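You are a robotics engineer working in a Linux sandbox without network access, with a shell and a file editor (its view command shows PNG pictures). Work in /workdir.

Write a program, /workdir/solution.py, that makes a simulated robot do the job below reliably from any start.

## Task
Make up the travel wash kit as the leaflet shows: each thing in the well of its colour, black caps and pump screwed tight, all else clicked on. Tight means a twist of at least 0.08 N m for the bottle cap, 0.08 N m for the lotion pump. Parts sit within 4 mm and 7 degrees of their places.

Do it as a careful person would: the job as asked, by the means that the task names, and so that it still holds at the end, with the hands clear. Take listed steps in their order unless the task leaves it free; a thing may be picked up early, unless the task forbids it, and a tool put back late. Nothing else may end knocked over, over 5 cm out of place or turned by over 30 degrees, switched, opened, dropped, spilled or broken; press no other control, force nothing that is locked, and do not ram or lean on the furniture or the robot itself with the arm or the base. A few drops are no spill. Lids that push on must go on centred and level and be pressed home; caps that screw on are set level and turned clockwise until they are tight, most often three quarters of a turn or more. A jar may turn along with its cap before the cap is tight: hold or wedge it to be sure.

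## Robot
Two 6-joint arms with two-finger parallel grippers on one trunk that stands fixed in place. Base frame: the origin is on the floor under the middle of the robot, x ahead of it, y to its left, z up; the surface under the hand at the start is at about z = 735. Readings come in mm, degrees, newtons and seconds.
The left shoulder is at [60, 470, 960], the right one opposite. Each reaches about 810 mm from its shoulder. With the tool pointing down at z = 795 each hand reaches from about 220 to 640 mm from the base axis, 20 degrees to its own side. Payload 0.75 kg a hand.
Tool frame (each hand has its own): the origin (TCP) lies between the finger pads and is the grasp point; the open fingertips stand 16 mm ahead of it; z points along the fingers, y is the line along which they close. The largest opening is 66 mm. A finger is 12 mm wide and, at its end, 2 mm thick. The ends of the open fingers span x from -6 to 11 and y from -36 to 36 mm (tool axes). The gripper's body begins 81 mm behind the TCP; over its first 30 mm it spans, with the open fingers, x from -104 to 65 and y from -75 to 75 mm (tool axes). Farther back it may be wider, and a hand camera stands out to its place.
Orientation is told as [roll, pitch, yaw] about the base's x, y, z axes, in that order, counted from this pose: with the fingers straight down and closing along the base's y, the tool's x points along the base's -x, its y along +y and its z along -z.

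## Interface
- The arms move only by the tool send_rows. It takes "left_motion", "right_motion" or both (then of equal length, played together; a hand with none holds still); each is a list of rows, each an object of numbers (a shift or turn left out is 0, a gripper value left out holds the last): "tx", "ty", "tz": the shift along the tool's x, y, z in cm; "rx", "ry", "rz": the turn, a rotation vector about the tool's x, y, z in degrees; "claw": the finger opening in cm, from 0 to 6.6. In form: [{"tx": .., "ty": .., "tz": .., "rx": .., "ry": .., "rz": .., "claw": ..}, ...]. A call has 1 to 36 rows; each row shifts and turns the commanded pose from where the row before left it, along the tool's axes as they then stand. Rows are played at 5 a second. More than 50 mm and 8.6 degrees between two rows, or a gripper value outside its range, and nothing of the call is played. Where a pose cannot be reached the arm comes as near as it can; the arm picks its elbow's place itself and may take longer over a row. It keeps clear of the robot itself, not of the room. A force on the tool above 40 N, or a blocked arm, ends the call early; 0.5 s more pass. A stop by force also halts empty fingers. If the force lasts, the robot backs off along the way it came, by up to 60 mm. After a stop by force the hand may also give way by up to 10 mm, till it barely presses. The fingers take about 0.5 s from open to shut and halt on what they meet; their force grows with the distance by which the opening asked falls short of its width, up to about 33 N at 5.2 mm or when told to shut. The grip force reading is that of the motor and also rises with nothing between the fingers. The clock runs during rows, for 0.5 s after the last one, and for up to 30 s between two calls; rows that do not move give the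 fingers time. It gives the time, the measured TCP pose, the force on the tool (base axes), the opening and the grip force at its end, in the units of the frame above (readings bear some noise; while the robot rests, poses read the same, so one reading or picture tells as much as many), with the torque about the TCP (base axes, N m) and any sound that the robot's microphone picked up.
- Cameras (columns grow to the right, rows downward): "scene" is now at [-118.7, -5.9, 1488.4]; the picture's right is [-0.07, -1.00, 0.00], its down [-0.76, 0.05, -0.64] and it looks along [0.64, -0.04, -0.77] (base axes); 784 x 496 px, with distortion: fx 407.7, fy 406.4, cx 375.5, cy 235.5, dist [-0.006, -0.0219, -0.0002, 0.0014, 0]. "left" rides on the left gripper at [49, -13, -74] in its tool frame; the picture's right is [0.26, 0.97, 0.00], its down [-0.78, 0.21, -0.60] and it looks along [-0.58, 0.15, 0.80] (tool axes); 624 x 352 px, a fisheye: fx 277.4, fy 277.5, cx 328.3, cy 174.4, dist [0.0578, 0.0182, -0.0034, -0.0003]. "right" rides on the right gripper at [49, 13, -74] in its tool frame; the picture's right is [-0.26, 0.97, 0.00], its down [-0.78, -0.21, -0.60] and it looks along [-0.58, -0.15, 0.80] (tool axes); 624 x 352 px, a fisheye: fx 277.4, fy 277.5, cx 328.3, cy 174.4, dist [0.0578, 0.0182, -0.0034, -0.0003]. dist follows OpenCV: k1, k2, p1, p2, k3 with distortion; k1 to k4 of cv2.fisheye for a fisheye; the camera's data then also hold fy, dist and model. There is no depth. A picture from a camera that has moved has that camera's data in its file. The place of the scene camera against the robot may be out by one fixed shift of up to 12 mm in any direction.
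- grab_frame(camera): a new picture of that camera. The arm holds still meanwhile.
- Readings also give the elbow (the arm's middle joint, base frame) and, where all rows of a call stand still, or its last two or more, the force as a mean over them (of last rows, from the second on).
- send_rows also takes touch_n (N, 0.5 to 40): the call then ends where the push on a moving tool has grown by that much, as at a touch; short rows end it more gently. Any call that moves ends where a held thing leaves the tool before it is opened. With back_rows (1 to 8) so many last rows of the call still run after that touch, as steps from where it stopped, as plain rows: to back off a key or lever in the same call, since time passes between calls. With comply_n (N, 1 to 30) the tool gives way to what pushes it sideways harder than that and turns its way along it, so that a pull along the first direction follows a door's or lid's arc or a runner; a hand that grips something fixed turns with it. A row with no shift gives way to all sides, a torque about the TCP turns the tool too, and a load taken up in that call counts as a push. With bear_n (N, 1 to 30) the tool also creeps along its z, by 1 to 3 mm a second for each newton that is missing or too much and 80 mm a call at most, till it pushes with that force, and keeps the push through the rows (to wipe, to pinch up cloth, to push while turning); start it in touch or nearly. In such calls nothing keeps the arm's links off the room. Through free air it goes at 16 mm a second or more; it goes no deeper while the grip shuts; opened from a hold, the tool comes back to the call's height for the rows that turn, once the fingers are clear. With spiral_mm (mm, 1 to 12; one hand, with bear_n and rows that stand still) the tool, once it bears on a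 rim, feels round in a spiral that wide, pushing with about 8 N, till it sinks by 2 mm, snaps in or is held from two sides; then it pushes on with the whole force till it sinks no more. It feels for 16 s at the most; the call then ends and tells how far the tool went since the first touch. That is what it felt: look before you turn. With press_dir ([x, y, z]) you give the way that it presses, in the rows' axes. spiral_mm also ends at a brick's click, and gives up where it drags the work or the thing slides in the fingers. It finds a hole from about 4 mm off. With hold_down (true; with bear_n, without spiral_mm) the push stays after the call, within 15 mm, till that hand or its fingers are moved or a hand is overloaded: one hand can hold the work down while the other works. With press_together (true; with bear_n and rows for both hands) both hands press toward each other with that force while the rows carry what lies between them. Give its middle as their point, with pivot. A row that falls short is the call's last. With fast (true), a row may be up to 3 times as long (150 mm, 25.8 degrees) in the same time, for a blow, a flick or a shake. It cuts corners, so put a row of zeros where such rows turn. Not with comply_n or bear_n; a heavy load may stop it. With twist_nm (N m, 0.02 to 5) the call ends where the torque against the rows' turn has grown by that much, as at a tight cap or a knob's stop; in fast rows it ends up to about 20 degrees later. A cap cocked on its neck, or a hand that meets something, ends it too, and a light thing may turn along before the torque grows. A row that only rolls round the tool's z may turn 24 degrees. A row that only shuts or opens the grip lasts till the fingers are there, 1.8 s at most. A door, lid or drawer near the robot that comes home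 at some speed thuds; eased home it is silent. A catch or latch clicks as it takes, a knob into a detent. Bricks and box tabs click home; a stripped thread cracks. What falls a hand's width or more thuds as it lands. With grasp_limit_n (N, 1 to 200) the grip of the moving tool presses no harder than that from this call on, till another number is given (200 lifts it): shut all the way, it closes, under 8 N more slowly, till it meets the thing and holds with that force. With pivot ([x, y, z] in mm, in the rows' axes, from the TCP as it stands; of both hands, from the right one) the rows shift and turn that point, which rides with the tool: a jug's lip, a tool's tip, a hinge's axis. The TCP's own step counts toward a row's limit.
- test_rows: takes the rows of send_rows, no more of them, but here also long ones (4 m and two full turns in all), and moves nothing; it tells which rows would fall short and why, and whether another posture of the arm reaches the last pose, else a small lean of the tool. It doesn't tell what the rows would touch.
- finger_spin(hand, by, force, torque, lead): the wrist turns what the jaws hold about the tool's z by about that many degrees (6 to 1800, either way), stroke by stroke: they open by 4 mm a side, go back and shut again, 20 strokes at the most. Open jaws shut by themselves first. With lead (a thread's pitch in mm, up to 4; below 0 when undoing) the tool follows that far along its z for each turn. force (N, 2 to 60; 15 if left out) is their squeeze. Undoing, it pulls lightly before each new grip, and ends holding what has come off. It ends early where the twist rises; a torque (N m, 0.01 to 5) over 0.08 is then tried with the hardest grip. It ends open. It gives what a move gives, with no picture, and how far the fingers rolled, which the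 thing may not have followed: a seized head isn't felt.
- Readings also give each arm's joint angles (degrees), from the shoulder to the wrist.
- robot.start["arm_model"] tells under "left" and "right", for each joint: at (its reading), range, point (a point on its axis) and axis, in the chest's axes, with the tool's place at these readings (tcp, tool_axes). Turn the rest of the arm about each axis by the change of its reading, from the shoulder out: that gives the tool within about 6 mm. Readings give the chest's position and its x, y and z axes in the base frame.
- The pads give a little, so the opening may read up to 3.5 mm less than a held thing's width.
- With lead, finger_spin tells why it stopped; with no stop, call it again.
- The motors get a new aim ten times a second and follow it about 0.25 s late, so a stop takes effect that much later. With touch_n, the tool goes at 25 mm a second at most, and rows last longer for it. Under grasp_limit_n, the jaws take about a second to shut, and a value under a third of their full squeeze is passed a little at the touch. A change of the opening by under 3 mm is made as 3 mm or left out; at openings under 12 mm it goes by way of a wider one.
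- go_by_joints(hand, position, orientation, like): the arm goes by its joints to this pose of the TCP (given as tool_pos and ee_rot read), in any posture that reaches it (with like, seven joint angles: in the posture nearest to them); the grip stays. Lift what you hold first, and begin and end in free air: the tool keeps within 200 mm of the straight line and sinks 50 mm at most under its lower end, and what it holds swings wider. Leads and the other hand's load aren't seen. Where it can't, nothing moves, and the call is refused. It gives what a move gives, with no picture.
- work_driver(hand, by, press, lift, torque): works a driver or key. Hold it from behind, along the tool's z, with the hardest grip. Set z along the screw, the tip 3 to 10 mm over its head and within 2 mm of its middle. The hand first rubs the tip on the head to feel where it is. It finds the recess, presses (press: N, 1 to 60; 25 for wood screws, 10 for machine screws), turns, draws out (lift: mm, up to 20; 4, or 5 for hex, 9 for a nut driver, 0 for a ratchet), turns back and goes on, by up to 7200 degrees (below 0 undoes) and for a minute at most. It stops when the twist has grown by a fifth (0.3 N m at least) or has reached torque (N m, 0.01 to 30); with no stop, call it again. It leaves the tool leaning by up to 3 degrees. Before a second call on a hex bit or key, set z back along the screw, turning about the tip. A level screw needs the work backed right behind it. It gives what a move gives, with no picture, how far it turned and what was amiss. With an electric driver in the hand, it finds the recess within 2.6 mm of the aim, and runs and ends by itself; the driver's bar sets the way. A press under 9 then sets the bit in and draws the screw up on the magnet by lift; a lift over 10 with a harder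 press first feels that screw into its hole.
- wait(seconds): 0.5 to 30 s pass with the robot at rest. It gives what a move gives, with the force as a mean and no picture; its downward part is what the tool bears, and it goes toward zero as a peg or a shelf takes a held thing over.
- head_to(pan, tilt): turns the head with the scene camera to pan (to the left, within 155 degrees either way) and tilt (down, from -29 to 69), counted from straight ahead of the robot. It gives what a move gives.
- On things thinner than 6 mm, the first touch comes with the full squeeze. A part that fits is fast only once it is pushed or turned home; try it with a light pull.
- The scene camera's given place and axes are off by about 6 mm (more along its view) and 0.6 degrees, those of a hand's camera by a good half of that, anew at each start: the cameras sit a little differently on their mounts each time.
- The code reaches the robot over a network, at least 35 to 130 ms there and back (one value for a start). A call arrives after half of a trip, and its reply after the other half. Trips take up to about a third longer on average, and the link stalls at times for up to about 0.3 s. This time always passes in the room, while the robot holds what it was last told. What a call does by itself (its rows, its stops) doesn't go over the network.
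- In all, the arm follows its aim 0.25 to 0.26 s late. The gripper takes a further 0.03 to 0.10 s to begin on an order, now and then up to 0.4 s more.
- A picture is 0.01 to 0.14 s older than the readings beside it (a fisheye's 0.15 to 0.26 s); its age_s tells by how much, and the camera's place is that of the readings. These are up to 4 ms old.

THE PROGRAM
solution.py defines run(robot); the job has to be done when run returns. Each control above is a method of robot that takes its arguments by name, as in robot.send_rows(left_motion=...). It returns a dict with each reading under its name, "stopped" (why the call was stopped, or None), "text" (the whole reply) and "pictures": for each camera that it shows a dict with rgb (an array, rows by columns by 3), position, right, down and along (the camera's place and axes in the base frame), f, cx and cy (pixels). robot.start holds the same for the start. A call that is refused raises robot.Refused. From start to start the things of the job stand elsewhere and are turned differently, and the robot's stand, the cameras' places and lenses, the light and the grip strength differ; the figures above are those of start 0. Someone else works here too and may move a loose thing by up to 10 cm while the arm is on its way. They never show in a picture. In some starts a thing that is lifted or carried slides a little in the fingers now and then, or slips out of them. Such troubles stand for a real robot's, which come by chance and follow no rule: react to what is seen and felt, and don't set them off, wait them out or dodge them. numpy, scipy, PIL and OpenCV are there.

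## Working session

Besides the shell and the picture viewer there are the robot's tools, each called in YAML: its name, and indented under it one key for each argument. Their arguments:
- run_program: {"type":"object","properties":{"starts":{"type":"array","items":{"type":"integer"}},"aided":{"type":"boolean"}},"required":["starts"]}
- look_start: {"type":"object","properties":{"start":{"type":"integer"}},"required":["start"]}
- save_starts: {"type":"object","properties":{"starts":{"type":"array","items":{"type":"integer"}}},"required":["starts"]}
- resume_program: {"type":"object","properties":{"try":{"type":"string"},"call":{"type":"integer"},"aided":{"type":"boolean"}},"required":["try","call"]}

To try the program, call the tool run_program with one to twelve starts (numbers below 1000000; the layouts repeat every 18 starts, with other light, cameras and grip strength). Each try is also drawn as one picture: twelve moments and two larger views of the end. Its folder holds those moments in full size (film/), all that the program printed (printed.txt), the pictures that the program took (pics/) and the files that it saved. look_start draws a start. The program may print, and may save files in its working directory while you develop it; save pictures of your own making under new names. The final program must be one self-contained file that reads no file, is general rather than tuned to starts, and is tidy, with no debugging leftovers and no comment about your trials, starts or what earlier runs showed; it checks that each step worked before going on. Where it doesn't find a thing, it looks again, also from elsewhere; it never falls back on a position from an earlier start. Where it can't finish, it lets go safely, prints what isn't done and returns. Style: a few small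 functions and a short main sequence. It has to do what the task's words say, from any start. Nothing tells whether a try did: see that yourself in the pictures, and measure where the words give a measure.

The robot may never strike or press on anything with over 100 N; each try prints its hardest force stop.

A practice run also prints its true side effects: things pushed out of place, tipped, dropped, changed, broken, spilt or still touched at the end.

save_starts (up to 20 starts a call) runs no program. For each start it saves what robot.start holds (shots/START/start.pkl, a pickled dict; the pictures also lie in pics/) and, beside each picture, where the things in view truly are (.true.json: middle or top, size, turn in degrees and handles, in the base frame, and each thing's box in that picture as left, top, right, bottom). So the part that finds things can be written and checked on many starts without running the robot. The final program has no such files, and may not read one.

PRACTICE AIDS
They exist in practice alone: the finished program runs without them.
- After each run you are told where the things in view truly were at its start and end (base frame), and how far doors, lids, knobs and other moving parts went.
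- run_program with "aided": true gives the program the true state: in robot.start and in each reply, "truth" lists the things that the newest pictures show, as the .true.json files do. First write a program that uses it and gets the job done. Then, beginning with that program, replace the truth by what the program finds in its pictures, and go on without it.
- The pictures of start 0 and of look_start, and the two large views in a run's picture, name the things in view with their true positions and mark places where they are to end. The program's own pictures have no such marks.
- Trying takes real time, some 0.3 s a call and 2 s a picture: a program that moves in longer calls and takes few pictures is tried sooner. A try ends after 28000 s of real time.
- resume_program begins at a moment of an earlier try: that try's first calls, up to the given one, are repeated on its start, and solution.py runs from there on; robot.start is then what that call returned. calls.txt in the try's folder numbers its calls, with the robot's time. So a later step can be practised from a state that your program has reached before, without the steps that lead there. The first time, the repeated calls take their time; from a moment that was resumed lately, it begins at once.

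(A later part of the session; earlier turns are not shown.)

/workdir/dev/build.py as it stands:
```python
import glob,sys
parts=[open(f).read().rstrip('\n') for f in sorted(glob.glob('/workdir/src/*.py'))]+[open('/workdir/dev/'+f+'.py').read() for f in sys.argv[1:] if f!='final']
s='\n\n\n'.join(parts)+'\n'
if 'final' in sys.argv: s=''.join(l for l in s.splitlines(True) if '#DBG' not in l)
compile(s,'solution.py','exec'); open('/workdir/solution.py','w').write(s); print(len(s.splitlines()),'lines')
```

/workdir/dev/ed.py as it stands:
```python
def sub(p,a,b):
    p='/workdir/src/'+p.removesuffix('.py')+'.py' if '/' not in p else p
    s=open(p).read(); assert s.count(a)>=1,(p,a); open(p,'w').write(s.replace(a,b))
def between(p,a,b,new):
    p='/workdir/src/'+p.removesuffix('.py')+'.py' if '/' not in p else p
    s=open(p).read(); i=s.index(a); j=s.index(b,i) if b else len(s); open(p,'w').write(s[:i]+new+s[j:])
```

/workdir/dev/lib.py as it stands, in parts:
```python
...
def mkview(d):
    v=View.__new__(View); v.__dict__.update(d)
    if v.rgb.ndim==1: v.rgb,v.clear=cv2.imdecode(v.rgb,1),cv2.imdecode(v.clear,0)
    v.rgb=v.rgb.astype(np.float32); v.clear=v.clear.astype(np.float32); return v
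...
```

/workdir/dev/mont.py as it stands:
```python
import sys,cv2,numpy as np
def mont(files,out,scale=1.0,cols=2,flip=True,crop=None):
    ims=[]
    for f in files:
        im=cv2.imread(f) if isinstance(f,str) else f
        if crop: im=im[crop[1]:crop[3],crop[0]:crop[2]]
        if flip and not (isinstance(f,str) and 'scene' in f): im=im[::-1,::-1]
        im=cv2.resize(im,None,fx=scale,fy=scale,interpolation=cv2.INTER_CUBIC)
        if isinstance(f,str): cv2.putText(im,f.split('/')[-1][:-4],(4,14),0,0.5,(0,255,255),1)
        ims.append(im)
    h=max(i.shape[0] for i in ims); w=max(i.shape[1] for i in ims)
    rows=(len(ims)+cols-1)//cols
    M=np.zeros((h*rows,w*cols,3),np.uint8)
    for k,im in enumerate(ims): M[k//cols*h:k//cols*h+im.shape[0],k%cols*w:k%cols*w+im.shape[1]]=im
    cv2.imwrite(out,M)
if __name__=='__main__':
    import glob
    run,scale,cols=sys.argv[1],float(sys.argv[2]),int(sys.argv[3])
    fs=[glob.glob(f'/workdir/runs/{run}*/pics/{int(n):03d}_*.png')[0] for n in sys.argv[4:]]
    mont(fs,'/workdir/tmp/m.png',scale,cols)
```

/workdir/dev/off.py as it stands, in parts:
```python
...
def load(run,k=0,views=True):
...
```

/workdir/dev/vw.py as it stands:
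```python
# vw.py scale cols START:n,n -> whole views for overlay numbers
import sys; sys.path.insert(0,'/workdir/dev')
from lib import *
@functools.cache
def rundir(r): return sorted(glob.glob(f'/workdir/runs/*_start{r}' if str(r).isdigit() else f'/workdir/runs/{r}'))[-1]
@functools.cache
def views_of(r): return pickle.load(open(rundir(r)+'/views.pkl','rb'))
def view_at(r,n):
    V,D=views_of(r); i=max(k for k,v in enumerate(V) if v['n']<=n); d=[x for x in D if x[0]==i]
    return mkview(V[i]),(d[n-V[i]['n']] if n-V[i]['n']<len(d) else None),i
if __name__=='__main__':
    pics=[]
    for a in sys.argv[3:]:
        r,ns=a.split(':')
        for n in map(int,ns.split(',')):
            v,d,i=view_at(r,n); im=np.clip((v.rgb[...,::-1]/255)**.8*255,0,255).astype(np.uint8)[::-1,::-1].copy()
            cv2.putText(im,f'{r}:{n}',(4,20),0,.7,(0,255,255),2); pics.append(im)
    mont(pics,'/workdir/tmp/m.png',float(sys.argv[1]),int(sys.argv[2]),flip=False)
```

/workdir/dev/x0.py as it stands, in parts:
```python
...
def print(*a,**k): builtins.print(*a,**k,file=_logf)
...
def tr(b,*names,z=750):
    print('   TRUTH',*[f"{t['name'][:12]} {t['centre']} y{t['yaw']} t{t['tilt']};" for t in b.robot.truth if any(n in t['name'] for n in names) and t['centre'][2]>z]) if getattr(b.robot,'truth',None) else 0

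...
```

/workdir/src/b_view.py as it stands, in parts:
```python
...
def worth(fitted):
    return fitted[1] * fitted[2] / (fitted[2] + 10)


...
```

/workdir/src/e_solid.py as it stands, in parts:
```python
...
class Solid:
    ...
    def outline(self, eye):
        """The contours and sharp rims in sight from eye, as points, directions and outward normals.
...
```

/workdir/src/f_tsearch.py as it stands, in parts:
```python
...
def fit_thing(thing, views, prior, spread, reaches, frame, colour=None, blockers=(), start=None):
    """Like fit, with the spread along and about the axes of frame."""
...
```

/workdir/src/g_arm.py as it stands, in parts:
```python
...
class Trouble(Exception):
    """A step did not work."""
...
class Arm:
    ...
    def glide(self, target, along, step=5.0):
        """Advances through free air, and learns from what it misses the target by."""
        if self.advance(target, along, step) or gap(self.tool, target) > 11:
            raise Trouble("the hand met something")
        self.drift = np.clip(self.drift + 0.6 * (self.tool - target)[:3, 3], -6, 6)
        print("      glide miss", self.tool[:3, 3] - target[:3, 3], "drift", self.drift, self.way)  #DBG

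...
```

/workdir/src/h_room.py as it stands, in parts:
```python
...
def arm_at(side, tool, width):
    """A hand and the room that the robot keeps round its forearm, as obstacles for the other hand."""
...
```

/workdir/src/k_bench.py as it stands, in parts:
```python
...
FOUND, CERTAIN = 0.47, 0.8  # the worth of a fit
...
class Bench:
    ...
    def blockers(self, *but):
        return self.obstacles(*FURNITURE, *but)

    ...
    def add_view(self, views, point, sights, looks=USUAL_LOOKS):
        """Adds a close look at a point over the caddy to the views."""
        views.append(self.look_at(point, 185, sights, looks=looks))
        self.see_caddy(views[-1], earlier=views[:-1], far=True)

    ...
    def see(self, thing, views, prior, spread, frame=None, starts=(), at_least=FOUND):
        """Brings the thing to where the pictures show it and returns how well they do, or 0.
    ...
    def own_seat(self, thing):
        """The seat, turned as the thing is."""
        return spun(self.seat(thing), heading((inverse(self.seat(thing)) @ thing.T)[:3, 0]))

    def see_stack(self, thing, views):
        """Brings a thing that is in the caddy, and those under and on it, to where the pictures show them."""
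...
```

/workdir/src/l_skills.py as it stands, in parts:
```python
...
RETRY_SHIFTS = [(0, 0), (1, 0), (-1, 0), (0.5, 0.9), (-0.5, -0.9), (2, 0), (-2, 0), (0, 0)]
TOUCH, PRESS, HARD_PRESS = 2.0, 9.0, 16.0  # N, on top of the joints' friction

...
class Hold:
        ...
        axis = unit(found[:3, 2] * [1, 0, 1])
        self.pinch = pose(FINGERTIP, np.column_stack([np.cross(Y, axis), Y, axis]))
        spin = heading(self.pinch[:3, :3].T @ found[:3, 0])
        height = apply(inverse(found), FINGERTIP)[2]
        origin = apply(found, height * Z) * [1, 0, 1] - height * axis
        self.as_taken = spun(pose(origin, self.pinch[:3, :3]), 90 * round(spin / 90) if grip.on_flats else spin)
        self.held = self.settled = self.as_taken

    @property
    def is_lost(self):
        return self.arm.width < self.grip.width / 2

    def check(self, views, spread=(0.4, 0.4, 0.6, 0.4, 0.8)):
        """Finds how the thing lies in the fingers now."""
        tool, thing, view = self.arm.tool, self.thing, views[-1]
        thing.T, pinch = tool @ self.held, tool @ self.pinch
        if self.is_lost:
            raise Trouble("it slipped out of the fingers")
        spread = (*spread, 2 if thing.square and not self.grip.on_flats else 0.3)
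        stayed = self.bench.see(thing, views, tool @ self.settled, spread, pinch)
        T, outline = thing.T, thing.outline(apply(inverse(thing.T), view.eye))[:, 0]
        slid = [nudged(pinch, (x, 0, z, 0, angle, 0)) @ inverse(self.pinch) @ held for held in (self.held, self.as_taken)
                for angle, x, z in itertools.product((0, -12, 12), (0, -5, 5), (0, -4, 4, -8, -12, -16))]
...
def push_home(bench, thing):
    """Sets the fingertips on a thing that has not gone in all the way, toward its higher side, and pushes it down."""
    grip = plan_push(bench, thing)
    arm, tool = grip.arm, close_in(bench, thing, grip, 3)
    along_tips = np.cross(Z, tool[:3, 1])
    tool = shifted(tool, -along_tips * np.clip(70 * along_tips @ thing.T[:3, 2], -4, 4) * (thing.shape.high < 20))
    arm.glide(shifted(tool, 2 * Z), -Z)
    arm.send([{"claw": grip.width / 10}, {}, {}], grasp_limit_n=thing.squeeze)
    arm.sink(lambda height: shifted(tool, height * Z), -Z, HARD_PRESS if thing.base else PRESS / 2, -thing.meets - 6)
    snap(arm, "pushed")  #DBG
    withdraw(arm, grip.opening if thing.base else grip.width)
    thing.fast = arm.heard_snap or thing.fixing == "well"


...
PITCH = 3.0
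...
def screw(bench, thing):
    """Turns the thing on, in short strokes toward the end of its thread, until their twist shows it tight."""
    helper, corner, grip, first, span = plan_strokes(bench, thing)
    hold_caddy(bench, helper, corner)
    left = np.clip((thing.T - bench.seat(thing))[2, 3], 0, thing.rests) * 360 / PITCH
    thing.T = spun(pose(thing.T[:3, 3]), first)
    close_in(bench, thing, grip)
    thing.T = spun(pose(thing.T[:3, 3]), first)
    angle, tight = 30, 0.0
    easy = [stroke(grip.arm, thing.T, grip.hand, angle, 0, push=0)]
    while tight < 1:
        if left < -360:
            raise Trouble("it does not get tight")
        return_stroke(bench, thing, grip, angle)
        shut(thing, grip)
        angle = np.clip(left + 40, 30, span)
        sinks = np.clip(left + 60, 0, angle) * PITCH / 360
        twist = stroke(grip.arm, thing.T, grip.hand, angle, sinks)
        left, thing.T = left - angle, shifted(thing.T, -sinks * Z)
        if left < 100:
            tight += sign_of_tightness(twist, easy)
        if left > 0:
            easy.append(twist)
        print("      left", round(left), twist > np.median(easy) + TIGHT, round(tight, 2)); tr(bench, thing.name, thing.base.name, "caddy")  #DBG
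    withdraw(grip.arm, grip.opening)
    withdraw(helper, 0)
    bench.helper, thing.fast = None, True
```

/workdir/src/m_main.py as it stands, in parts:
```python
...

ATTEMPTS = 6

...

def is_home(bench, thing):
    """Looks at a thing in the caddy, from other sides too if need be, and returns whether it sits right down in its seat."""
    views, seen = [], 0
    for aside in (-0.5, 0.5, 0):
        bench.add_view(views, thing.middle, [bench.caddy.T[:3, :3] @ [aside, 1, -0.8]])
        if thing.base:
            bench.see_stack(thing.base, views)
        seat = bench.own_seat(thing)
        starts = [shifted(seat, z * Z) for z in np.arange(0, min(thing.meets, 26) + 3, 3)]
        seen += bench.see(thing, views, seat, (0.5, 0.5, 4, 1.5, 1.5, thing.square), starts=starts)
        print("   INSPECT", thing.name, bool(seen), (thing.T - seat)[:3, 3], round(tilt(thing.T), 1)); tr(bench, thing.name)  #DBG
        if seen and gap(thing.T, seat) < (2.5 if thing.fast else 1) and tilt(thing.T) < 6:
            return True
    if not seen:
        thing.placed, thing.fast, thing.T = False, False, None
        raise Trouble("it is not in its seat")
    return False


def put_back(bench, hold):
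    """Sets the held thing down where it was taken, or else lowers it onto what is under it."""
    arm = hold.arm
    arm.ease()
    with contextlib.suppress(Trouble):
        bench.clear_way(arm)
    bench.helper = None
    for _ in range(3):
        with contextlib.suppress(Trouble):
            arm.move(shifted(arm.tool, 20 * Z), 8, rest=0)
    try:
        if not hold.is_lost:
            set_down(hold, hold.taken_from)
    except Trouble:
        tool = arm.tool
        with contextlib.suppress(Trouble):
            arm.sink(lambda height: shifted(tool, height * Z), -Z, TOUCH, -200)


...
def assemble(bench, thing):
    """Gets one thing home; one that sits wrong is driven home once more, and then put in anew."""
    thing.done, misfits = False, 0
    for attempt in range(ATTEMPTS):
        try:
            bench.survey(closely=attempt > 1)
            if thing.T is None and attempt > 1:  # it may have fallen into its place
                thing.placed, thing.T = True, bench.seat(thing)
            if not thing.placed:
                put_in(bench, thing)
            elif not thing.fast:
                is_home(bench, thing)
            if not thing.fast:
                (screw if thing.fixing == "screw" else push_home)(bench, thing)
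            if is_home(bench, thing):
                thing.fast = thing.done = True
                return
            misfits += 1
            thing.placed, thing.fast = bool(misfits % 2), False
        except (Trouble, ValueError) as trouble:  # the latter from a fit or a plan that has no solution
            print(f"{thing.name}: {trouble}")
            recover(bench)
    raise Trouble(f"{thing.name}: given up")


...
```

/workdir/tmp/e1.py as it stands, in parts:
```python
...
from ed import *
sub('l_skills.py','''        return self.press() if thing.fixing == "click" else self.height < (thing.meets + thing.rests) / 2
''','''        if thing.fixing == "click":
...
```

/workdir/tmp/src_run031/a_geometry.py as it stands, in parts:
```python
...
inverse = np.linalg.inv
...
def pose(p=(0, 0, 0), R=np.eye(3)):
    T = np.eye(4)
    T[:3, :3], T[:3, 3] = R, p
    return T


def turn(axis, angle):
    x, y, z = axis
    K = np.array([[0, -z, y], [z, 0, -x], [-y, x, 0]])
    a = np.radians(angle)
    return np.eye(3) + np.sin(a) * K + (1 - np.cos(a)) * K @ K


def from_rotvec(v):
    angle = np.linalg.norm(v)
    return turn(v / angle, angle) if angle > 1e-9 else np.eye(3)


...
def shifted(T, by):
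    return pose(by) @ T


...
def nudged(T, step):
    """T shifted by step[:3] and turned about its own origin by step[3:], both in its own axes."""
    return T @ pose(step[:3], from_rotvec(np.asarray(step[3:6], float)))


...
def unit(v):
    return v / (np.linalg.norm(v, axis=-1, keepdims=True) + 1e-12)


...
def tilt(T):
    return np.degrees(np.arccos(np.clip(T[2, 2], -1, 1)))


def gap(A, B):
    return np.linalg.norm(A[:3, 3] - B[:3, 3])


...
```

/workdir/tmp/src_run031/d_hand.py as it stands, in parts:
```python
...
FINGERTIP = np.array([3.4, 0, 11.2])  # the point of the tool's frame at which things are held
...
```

```bash
cd /workdir && python3 - <<'P'
import sys; sys.path.insert(0,'dev')
from ed import *
sub('l_skills','2.0, 9.0, 16.0','2.0, 9.0, 15.0')
sub('l_skills','''    left = np.clip((thing.T - bench.seat(thing))[2, 3], 0, thing.rests) * 360 / PITCH
''','''    left = np.clip(1.2 * (thing.T - bench.seat(thing))[2, 3], 0, thing.rests) * 360 / PITCH
''')
sub('l_skills','''    along_tips = np.cross(Z, tool[:3, 1])
    tool = shifted(tool, -along_tips * np.clip(70 * along_tips @ thing.T[:3, 2], -4, 4) * (thing.shape.high < 20))
    arm.glide(shifted(tool, 2 * Z), -Z)
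''','''    if thing.is_short:
        along_tips = np.cross(Z, tool[:3, 1])
        tool = shifted(tool, -along_tips * np.clip(70 * along_tips @ thing.T[:3, 2], -4, 4))
        arm.glide(shifted(tool, 2 * Z), -Z)
''')
sub('f_things','''    @property
    def is_plain(self):''','''    @property
    def is_short(self):
        """Whether it can jam askew in its seat, with only a part of that showing in its outline."""
        return self.shape.high < 20

    @property
    def is_plain(self):''')
sub('m_main','ATTEMPTS = 6','ATTEMPTS = 8')
between('m_main','def is_home(','def put_back(','''def see_askew(bench, thing, views, at_least):
    """Looks for the thing leaning on the rim of its seat; returns how well the views show that, or 0."""
    on_rim = shifted(bench.own_seat(thing), min(thing.meets, 26) * Z)
    starts = [nudged(on_rim, (0, 0, -2, *turn(Z, yaw)[:, 0] * 10)) for yaw in range(0, 360, 45)]
    return bench.see(thing, views, on_rim, (3, 3, 4, 8, 8, thing.square), starts=starts, at_least=at_least)


def is_seated(bench, thing, within):
    """Looks at a thing in the caddy, from several sides if need be; returns whether it is level and so near its seat."""
    views, worths = [], []
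    for aside in (-0.5, 0.5, 0):
        bench.add_view(views, thing.middle, [bench.caddy.T[:3, :3] @ [aside, 1, -0.8]])
        if thing.base:
            bench.see_stack(thing.base, views)
        seat = bench.own_seat(thing)
        starts = [shifted(seat, z * Z) for z in np.arange(0, min(thing.meets, 26) + 3, 3)]
        worths.append(bench.see(thing, views, seat, (0.5, 0.5, 4, 1.5, 1.5, thing.square), starts=starts))
        print("   INSPECT", thing.name, any(worths), (thing.T - seat)[:3, 3], round(tilt(inverse(seat) @ thing.T), 1)); tr(bench, thing.name)  #DBG
        if any(worths) and gap(thing.T, seat) < within and tilt(inverse(seat) @ thing.T) < (2 if thing.is_short else 5):
            return True
    if not see_askew(bench, thing, views, max(worths[-1] + 0.08, FOUND + 0.08)) and not any(worths):
        thing.placed, thing.fast, thing.T = False, False, None
        raise Trouble("it is not in its seat")
    return False


def fasten(bench, thing):
    """Pushes or screws home a thing that is on its seat."""
    is_level = is_seated(bench, thing, thing.rests + 2.5)
    if thing.fixing != "screw":
        push_home(bench, thing)
    elif is_level:
        screw(bench, thing)
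    else:
        thing.placed = False
        raise Trouble("it is cocked on its neck")


''')
sub('m_main','''            elif not thing.fast:
                is_home(bench, thing)
            if not thing.fast:
                (screw if thing.fixing == "screw" else push_home)(bench, thing)
            if is_home(bench, thing):
''','''            if not thing.fast:
                fasten(bench, thing)
            if is_seated(bench, thing, 2.5 if thing.fast else 1.2):
''')
P
python3 dev/build.py x0 x11
cat > dev/t5.py <<'P'
import sys,re,io,contextlib; sys.path.insert(0,'/workdir/dev')
from off import *
from vw import views_of,rundir
import lib
def vec(s): return np.array(list(map(float,s.split())))
def quiet(f,*a,**k):
    with contextlib.redirect_stdout(io.StringIO()): return f(*a,**k)
Bench.see.__globals__['report']=lambda *a:None
for r in sys.argv[1:]:
    V,D=views_of(r); b=load(rundir(r).split('/')[-1],'lotion pump',False); th=b.things[5]
    L=open(rundir(r)+'/log.txt').read().split('\n'); sec=''; settled=None; out=[]
    for i,l in enumerate(L):
        if l.startswith('====='): sec=l
        if 'lotion pump' not in sec: continue
        if 'strokes' in l or 'SLID' in l: break
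        if 'see lotion pump' in l:
            n=int(L[i+1].split()[1]); vi,_,T=D[n]
            if 'gripped' in L[i-1]: settled=inverse(V[vi]['tool'])@T; side=V[vi]['side']
            elif L[i-1].startswith('   travel') and 'caddy [' in L[i-2] and settled is not None:
                a=re.findall(r'\[(.*?)\]',l); prior=pose(T[:3,3]-vec(a[0]),from_rotvec(vec(a[1])).T@T[:3,:3]); tool=prior@inverse(settled)
                views=[mkview(V[vi-1]),mkview(V[vi])]
                c=re.findall(r'\[(.*?)\]',L[i-2]); views[0].T=shifted(views[0].T,vec(c[0]))
                axis=unit(settled[:3,2]*[1,0,1]); pinch=tool@pose(FINGERTIP,np.column_stack([np.cross(Y,axis),Y,axis]))
                bl=b.blockers(th)+arm_at(side,tool,30); s=f'{r} o{n} was {vec(a[0]).round(1)}'
                for sp,reach in (((3,3,3,1,2,.3),(8,6,4,3,2)),((2,2,2,1,2,.3),(8,6,4,3,2)),((1.5,1.5,1.5,1,2,.3),(8,6,4,3,2))):
                    f=fit_thing(th,views,prior,sp,reach,pinch,blockers=bl,start=prior); s+=f' | {(f[0]-prior)[:3,3].round(1)} {worth(f):.2f}'
                print(s)
P
python3 dev/t5.py 121 110 117 127 2>&1 | cut -c1-160
```

```text
2216 lines
121 o77 was [-1.8 -0.6 -0.5] | [-1.4  2.9  1.2] 0.56 | [-1.3  2.7  1.2] 0.54 | [-1.2  2.7  1.1] 0.54
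121 o79 was [-1.8 -0.4 -0.3] | [-1.8 -0.1  0. ] 0.56 | [-1.8 -0.2 -0. ] 0.58 | [-1.8 -0.2 -0. ] 0.59
121 o81 was [-1.6  0.3  0.2] | [-1.9  0.5  0.2] 0.78 | [-2.   0.7  0.2] 0.77 | [-2.1  0.8  0.2] 0.78
121 o83 was [-1.3 -0.8 -0.2] | [-1.4 -0.3  0. ] 0.74 | [-1.7 -0.1  0. ] 0.72 | [-1.8 -0.1  0. ] 0.70
121 o86 was [-1.5 -1.2 -0.5] | [ 0.  0. -0.] 0.00 | [ 0.  0. -0.] 0.00 | [ 0.  0. -0.] 0.00
121 o88 was [-1.6 -3.6 -1.3] | [-0.  0. -0.] 0.00 | [-0.  0. -0.] 0.00 | [-0.  0. -0.] 0.00
121 o90 was [-2.1 -6.3 -3.6] | [ 0.  0. -0.] 0.00 | [ 0.  0. -0.] 0.00 | [ 0.  0. -0.] 0.00
110 o71 was [ 0.2 -0.6  2.6] | [ 0.2 -0.6  2.5] 0.73 | [ 0.2 -0.6  2.5] 0.73 | [ 0.2 -0.6  2.5] 0.72
110 o74 was [-0.1 -0.2  1.1] | [0. 0. 0.] 0.00 | [0. 0. 0.] 0.00 | [0. 0. 0.] 0.00
110 o76 was [ 0.2 -0.2  2.9] | [-0.  0.  0.] 0.00 | [-0.  0.  0.] 0.00 | [-0.  0.  0.] 0.00
110 o78 was [ 0.8 -0.4  2.4] | [0. 0. 0.] 0.00 | [0. 0. 0.] 0.00 | [0. 0. 0.] 0.00
110 o81 was [ 0.3 -0.2  2.5] | [ 0.4 -0.3  2.4] 0.77 | [ 0.4 -0.3  2.4] 0.78 | [ 0.4 -0.3  2.4] 0.77
110 o83 was [ 0.5 -0.6  2.4] | [ 0.6 -0.6  2.3] 0.84 | [ 0.6 -0.6  2.3] 0.84 | [ 0.6 -0.6  2.3] 0.84
110 o85 was [ 1.  -0.6  2.2] | [ 0.9 -0.5  1.9] 0.84 | [ 1.1 -0.4  1.6] 0.83 | [ 1.2 -0.3  1.3] 0.83
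117 o66 was [-1.7 -1.2 -1.2] | [ 0. -0.  0.] 0.00 | [ 0. -0.  0.] 0.00 | [ 0. -0.  0.] 0.00
117 o68 was [-1.8 -1.4 -1. ] | [0. 0. 0.] 0.00 | [0. 0. 0.] 0.00 | [0. 0. 0.] 0.00
117 o70 was [-1.6 -1.1 -0.9] | [-1.4 -1.  -0.9] 0.65 | [-1.5 -0.9 -0.9] 0.65 | [-1.5 -0.9 -0.9] 0.65
117 o73 was [-1.3 -1.5 -1.2] | [ 0. -0.  0.] 0.00 | [ 0. -0.  0.] 0.00 | [ 0. -0.  0.] 0.00
127 o70 was [ 0.2 -0.1 -1.9] | [ 0.7  1.  -1.6] 0.65 | [ 0.7  1.  -1.5] 0.66 | [ 0.7  1.  -1.5] 0.65
127 o72 was [-0.6 -1.7 -1.4] | [-0.6 -2.  -1.6] 0.67 | [-0.6 -2.  -1.6] 0.68 | [-0.6 -2.  -1.6] 0.69
127 o75 was [-0.3 -1.8 -1.4] | [-0.1 -1.7 -1.2] 0.74 | [-0.1 -1.7 -1.2] 0.75 | [-0.1 -1.7 -1.2] 0.74
127 o78 was [ 0.4 -1.7 -1.2] | [ 0.2 -2.1 -0.9] 0.83 | [ 0.2 -2.  -1.1] 0.83 | [ 0.2 -2.  -1.2] 0.84
```

```bash
cd /workdir && python3 dev/build.py x0 x11 && python3 -c "import ast;ast.parse(open('solution.py').read())" && wc -l solution.py && cat dev/x11.py && cat src/m_main.py
```

```text
2216 lines
2216 solution.py
ATTEMPTS=4; RETRY_SHIFTS=RETRY_SHIFTS[:6]
def whole(robot):
    import traceback
    b=Bench(robot); b.set_up(); errors=0
    if 'prepare' in globals(): prepare(b)
    for k,t in enumerate(b.things+b.uppermost):
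        if t.base and not t.base.done or k>16 and not t.done or now(b)>4200: continue
        try: assemble(b,t)
        except Trouble as e: print(e)
        except robot.Refused as e: print('REFUSED',e); recover(b)
        except Exception:
            print(traceback.format_exc()); errors+=1
            if errors>1: raise
            recover(b)
    b.clear_way(); state(b,'end'); builtins.print('undone',[t.name for t in b.things if not t.done])
def run(robot): guarded(whole,robot)
# ---------------------------------------------------------------- the job

ATTEMPTS = 8


def find_attitude(bench, thing):
    """Looks from two sides at a thing that has strayed, to see how it rests."""
    def fit_from(prior):
        rough = fit_loose(thing, views, prior, (12, 8, 5), colour=thing.colour, blockers=bench.blockers(thing))[0]
        return fit_loose(thing, views, prior, (4, 3, 2), blockers=bench.blockers(thing), start=rough)

    spot = thing.middle * [1, 1, 0]
    views = [bench.look_at(thing.middle, 170, [turn(Z, yaw) @ (X - 1.3 * Z)], looks=ALL_LOOKS) for yaw in (-45, 45)]
    rolls = (0, 90, 180, 270) if thing.shape is HEAD else (0, 22, 45, 68) if thing.square else (0,)
    poses = [shifted(T, spot) for way in itertools.product(thing.tilts, rolls) for T in resting_poses(thing, *way)[::2]]
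    fitted = max(map(fit_from, [thing.T, *poses]), key=lambda f: worth(f) + 0.08 * (abs(tilt(f[0]) - thing.tilts[0]) < 10))
    report(views[-1], thing, thing.T, fitted); print("   ATTITUDE", round(tilt(fitted[0])), round(worth(fitted), 2)); tr(bench, thing.name, z=0)  #DBG
    if worth(fitted) < FOUND:
        thing.T, bench.ours = None, bench.ours & (np.linalg.norm(TABLE - spot, axis=2) > 8)
        raise Trouble("it is not where it seemed to be")
    thing.T, thing.strayed = labels_along_y(thing, fitted[0], views) if thing.square else fitted[0], False
    if (thing.is_plain or thing.shape is POT) and not thing.lies:
        is_open = min(hollowness(thing.end_for_end, thing.shape.radius, view) for view in views) > 0.3
        thing.T = thing.end_for_end if is_open == thing.is_plain else thing.T
        print("   open", is_open)  #DBG


def find_open_end(bench, thing):
    """Looks along a lying cap or cover, from its other end too if need be, and puts its frame at the open end."""
    ends, ways = [], (1, -1)
    while len(ends) < 2 and all(0.1 < hollow < 0.42 or thing.shape is not TUBE for hollow, _ in ends):
        view = bench.look_at(thing.middle, 180, [way * thing.T[:3, 2] - 0.8 * Z for way in ways], looks=ALL_LOOKS)
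        locate(bench, thing, [view], thing.T, 12)
        thing.T, ways = min(thing.T, thing.end_for_end, key=lambda T: gap(T, view.T)), (-1,)
        ends.append((hollowness(thing.T, thing.shape.radius, view), thing.T))
        print("   hollow", ends[-1][0], "sight", unit(thing.middle - view.eye) @ thing.T[:3, :3])  #DBG
    hollow, thing.T = max(ends, key=lambda end: end[0])
    thing.T = thing.T if hollow > 0.1 else thing.end_for_end


def find_labels(bench, bottle):
    """Looks at a bottle from close by to see how it is turned and which faces bear its labels."""
    view = bench.look_at(bottle.middle, 190, [bottle.T[:3, :3] @ turn(Z, yaw) @ [1, 0.3, -1.1] for yaw in range(0, 360, 90)])
    bottle.T = outline_match(bottle, bottle.T, [view], bench.blockers(bottle))[0]
    locate(bench, bottle, [view], bottle.T, 6)
    bottle.T = labels_along_y(bottle, bottle.T, [view])


def put_in(bench, thing):
    """Carries the thing from the table to its seat, with a stop on the way where one grip can't do it."""
    if thing.T is None:
        raise Trouble("it is nowhere to be seen")
    if thing.strayed:
        find_attitude(bench, thing)
    if thing.is_plain and abs(tilt(thing.T) - 90) < 45:
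        find_open_end(bench, thing)
    if thing.square and not thing.lies:
        find_labels(bench, thing)
    for _ in range(3):
        grip, goal, final = plan_carry(bench, thing)
        hold = take(bench, thing, grip)
        if final:
            break
        set_down(hold, goal)
    else:
        raise Trouble("no grip reaches both it and its place")
    lower(hold, goal)
    hold.let_go()
    thing.fast = thing.fixing == "well" or thing.fixing == "click" and hold.arm.heard_snap
    thing.placed, thing.T = True, shifted(bench.own_seat(thing), thing.rests * (thing.fixing == "screw") * Z)


def see_askew(bench, thing, views, at_least):
    """Looks for the thing leaning on the rim of its seat; returns how well the views show that, or 0."""
    on_rim = shifted(bench.own_seat(thing), min(thing.meets, 26) * Z)
    starts = [nudged(on_rim, (0, 0, -2, *turn(Z, yaw)[:, 0] * 10)) for yaw in range(0, 360, 45)]
    return bench.see(thing, views, on_rim, (3, 3, 4, 8, 8, thing.square), starts=starts, at_least=at_least)


def is_seated(bench, thing, within):
    """Looks at a thing in the caddy, from several sides if need be; returns whether it is level and so near its seat."""
    views, worths = [], []
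    for aside in (-0.5, 0.5, 0):
        bench.add_view(views, thing.middle, [bench.caddy.T[:3, :3] @ [aside, 1, -0.8]])
        if thing.base:
            bench.see_stack(thing.base, views)
        seat = bench.own_seat(thing)
        starts = [shifted(seat, z * Z) for z in np.arange(0, min(thing.meets, 26) + 3, 3)]
        worths.append(bench.see(thing, views, seat, (0.5, 0.5, 4, 1.5, 1.5, thing.square), starts=starts))
        print("   INSPECT", thing.name, any(worths), (thing.T - seat)[:3, 3], round(tilt(inverse(seat) @ thing.T), 1)); tr(bench, thing.name)  #DBG
        if any(worths) and gap(thing.T, seat) < within and tilt(inverse(seat) @ thing.T) < (2 if thing.is_short else 5):
            return True
    if not see_askew(bench, thing, views, max(worths[-1] + 0.08, FOUND + 0.08)) and not any(worths):
        thing.placed, thing.fast, thing.T = False, False, None
        raise Trouble("it is not in its seat")
    return False


def fasten(bench, thing):
    """Pushes or screws home a thing that is on its seat."""
    is_level = is_seated(bench, thing, thing.rests + 2.5)
    if thing.fixing != "screw":
        push_home(bench, thing)
    elif is_level:
        screw(bench, thing)
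    else:
        thing.placed = False
        raise Trouble("it is cocked on its neck")


def put_back(bench, hold):
    """Sets the held thing down where it was taken, or else lowers it onto what is under it."""
    arm = hold.arm
    arm.ease()
    with contextlib.suppress(Trouble):
        bench.clear_way(arm)
    bench.helper = None
    for _ in range(3):
        with contextlib.suppress(Trouble):
            arm.move(shifted(arm.tool, 20 * Z), 8, rest=0)
    try:
        if not hold.is_lost:
            set_down(hold, hold.taken_from)
    except Trouble:
        tool = arm.tool
        with contextlib.suppress(Trouble):
            arm.sink(lambda height: shifted(tool, height * Z), -Z, TOUCH, -200)


def recover(bench):
    """Frees the hands after a step that did not work, and draws them back."""
    if bench.hold:
        put_back(bench, bench.hold)
    if bench.hold:  # it was not set down as planned, so it has to be looked for
        lost = bench.hold.thing
        lost.T, lost.tilts = None, (90,) if lost.shape is HEAD else lost.tilts
    bench.hold = bench.helper = None
    for arm in bench.arms:
        if not is_parked(arm):
            with contextlib.suppress(Trouble):
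                withdraw(arm, arm.width + 12)


def assemble(bench, thing):
    """Gets one thing home; one that sits wrong is driven home once more, and then put in anew."""
    thing.done, misfits = False, 0
    for attempt in range(ATTEMPTS):
        try:
            bench.survey(closely=attempt > 1)
            if thing.T is None and attempt > 1:  # it may have fallen into its place
                thing.placed, thing.T = True, bench.seat(thing)
            if not thing.placed:
                put_in(bench, thing)
            if not thing.fast:
                fasten(bench, thing)
            if is_seated(bench, thing, 2.5 if thing.fast else 1.2):
                thing.fast = thing.done = True
                return
            misfits += 1
            thing.placed, thing.fast = bool(misfits % 2), False
        except (Trouble, ValueError) as trouble:  # the latter from a fit or a plan that has no solution
            print(f"{thing.name}: {trouble}")
            recover(bench)
    raise Trouble(f"{thing.name}: given up")


def run(robot):
    bench = Bench(robot)
    try:
        bench.set_up()
        for thing in bench.things + bench.uppermost:  # the top of each stack is checked once more at the end
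            assemble(bench, thing)
    except (Trouble, ValueError, robot.Refused) as trouble:
        print(trouble)
        recover(bench)
    with contextlib.suppress(Trouble):
        bench.clear_way()
    undone = [thing.name for thing in bench.things if not thing.done]
    print("Not done: " + ", ".join(undone) if undone else "The kit is made up.")
```

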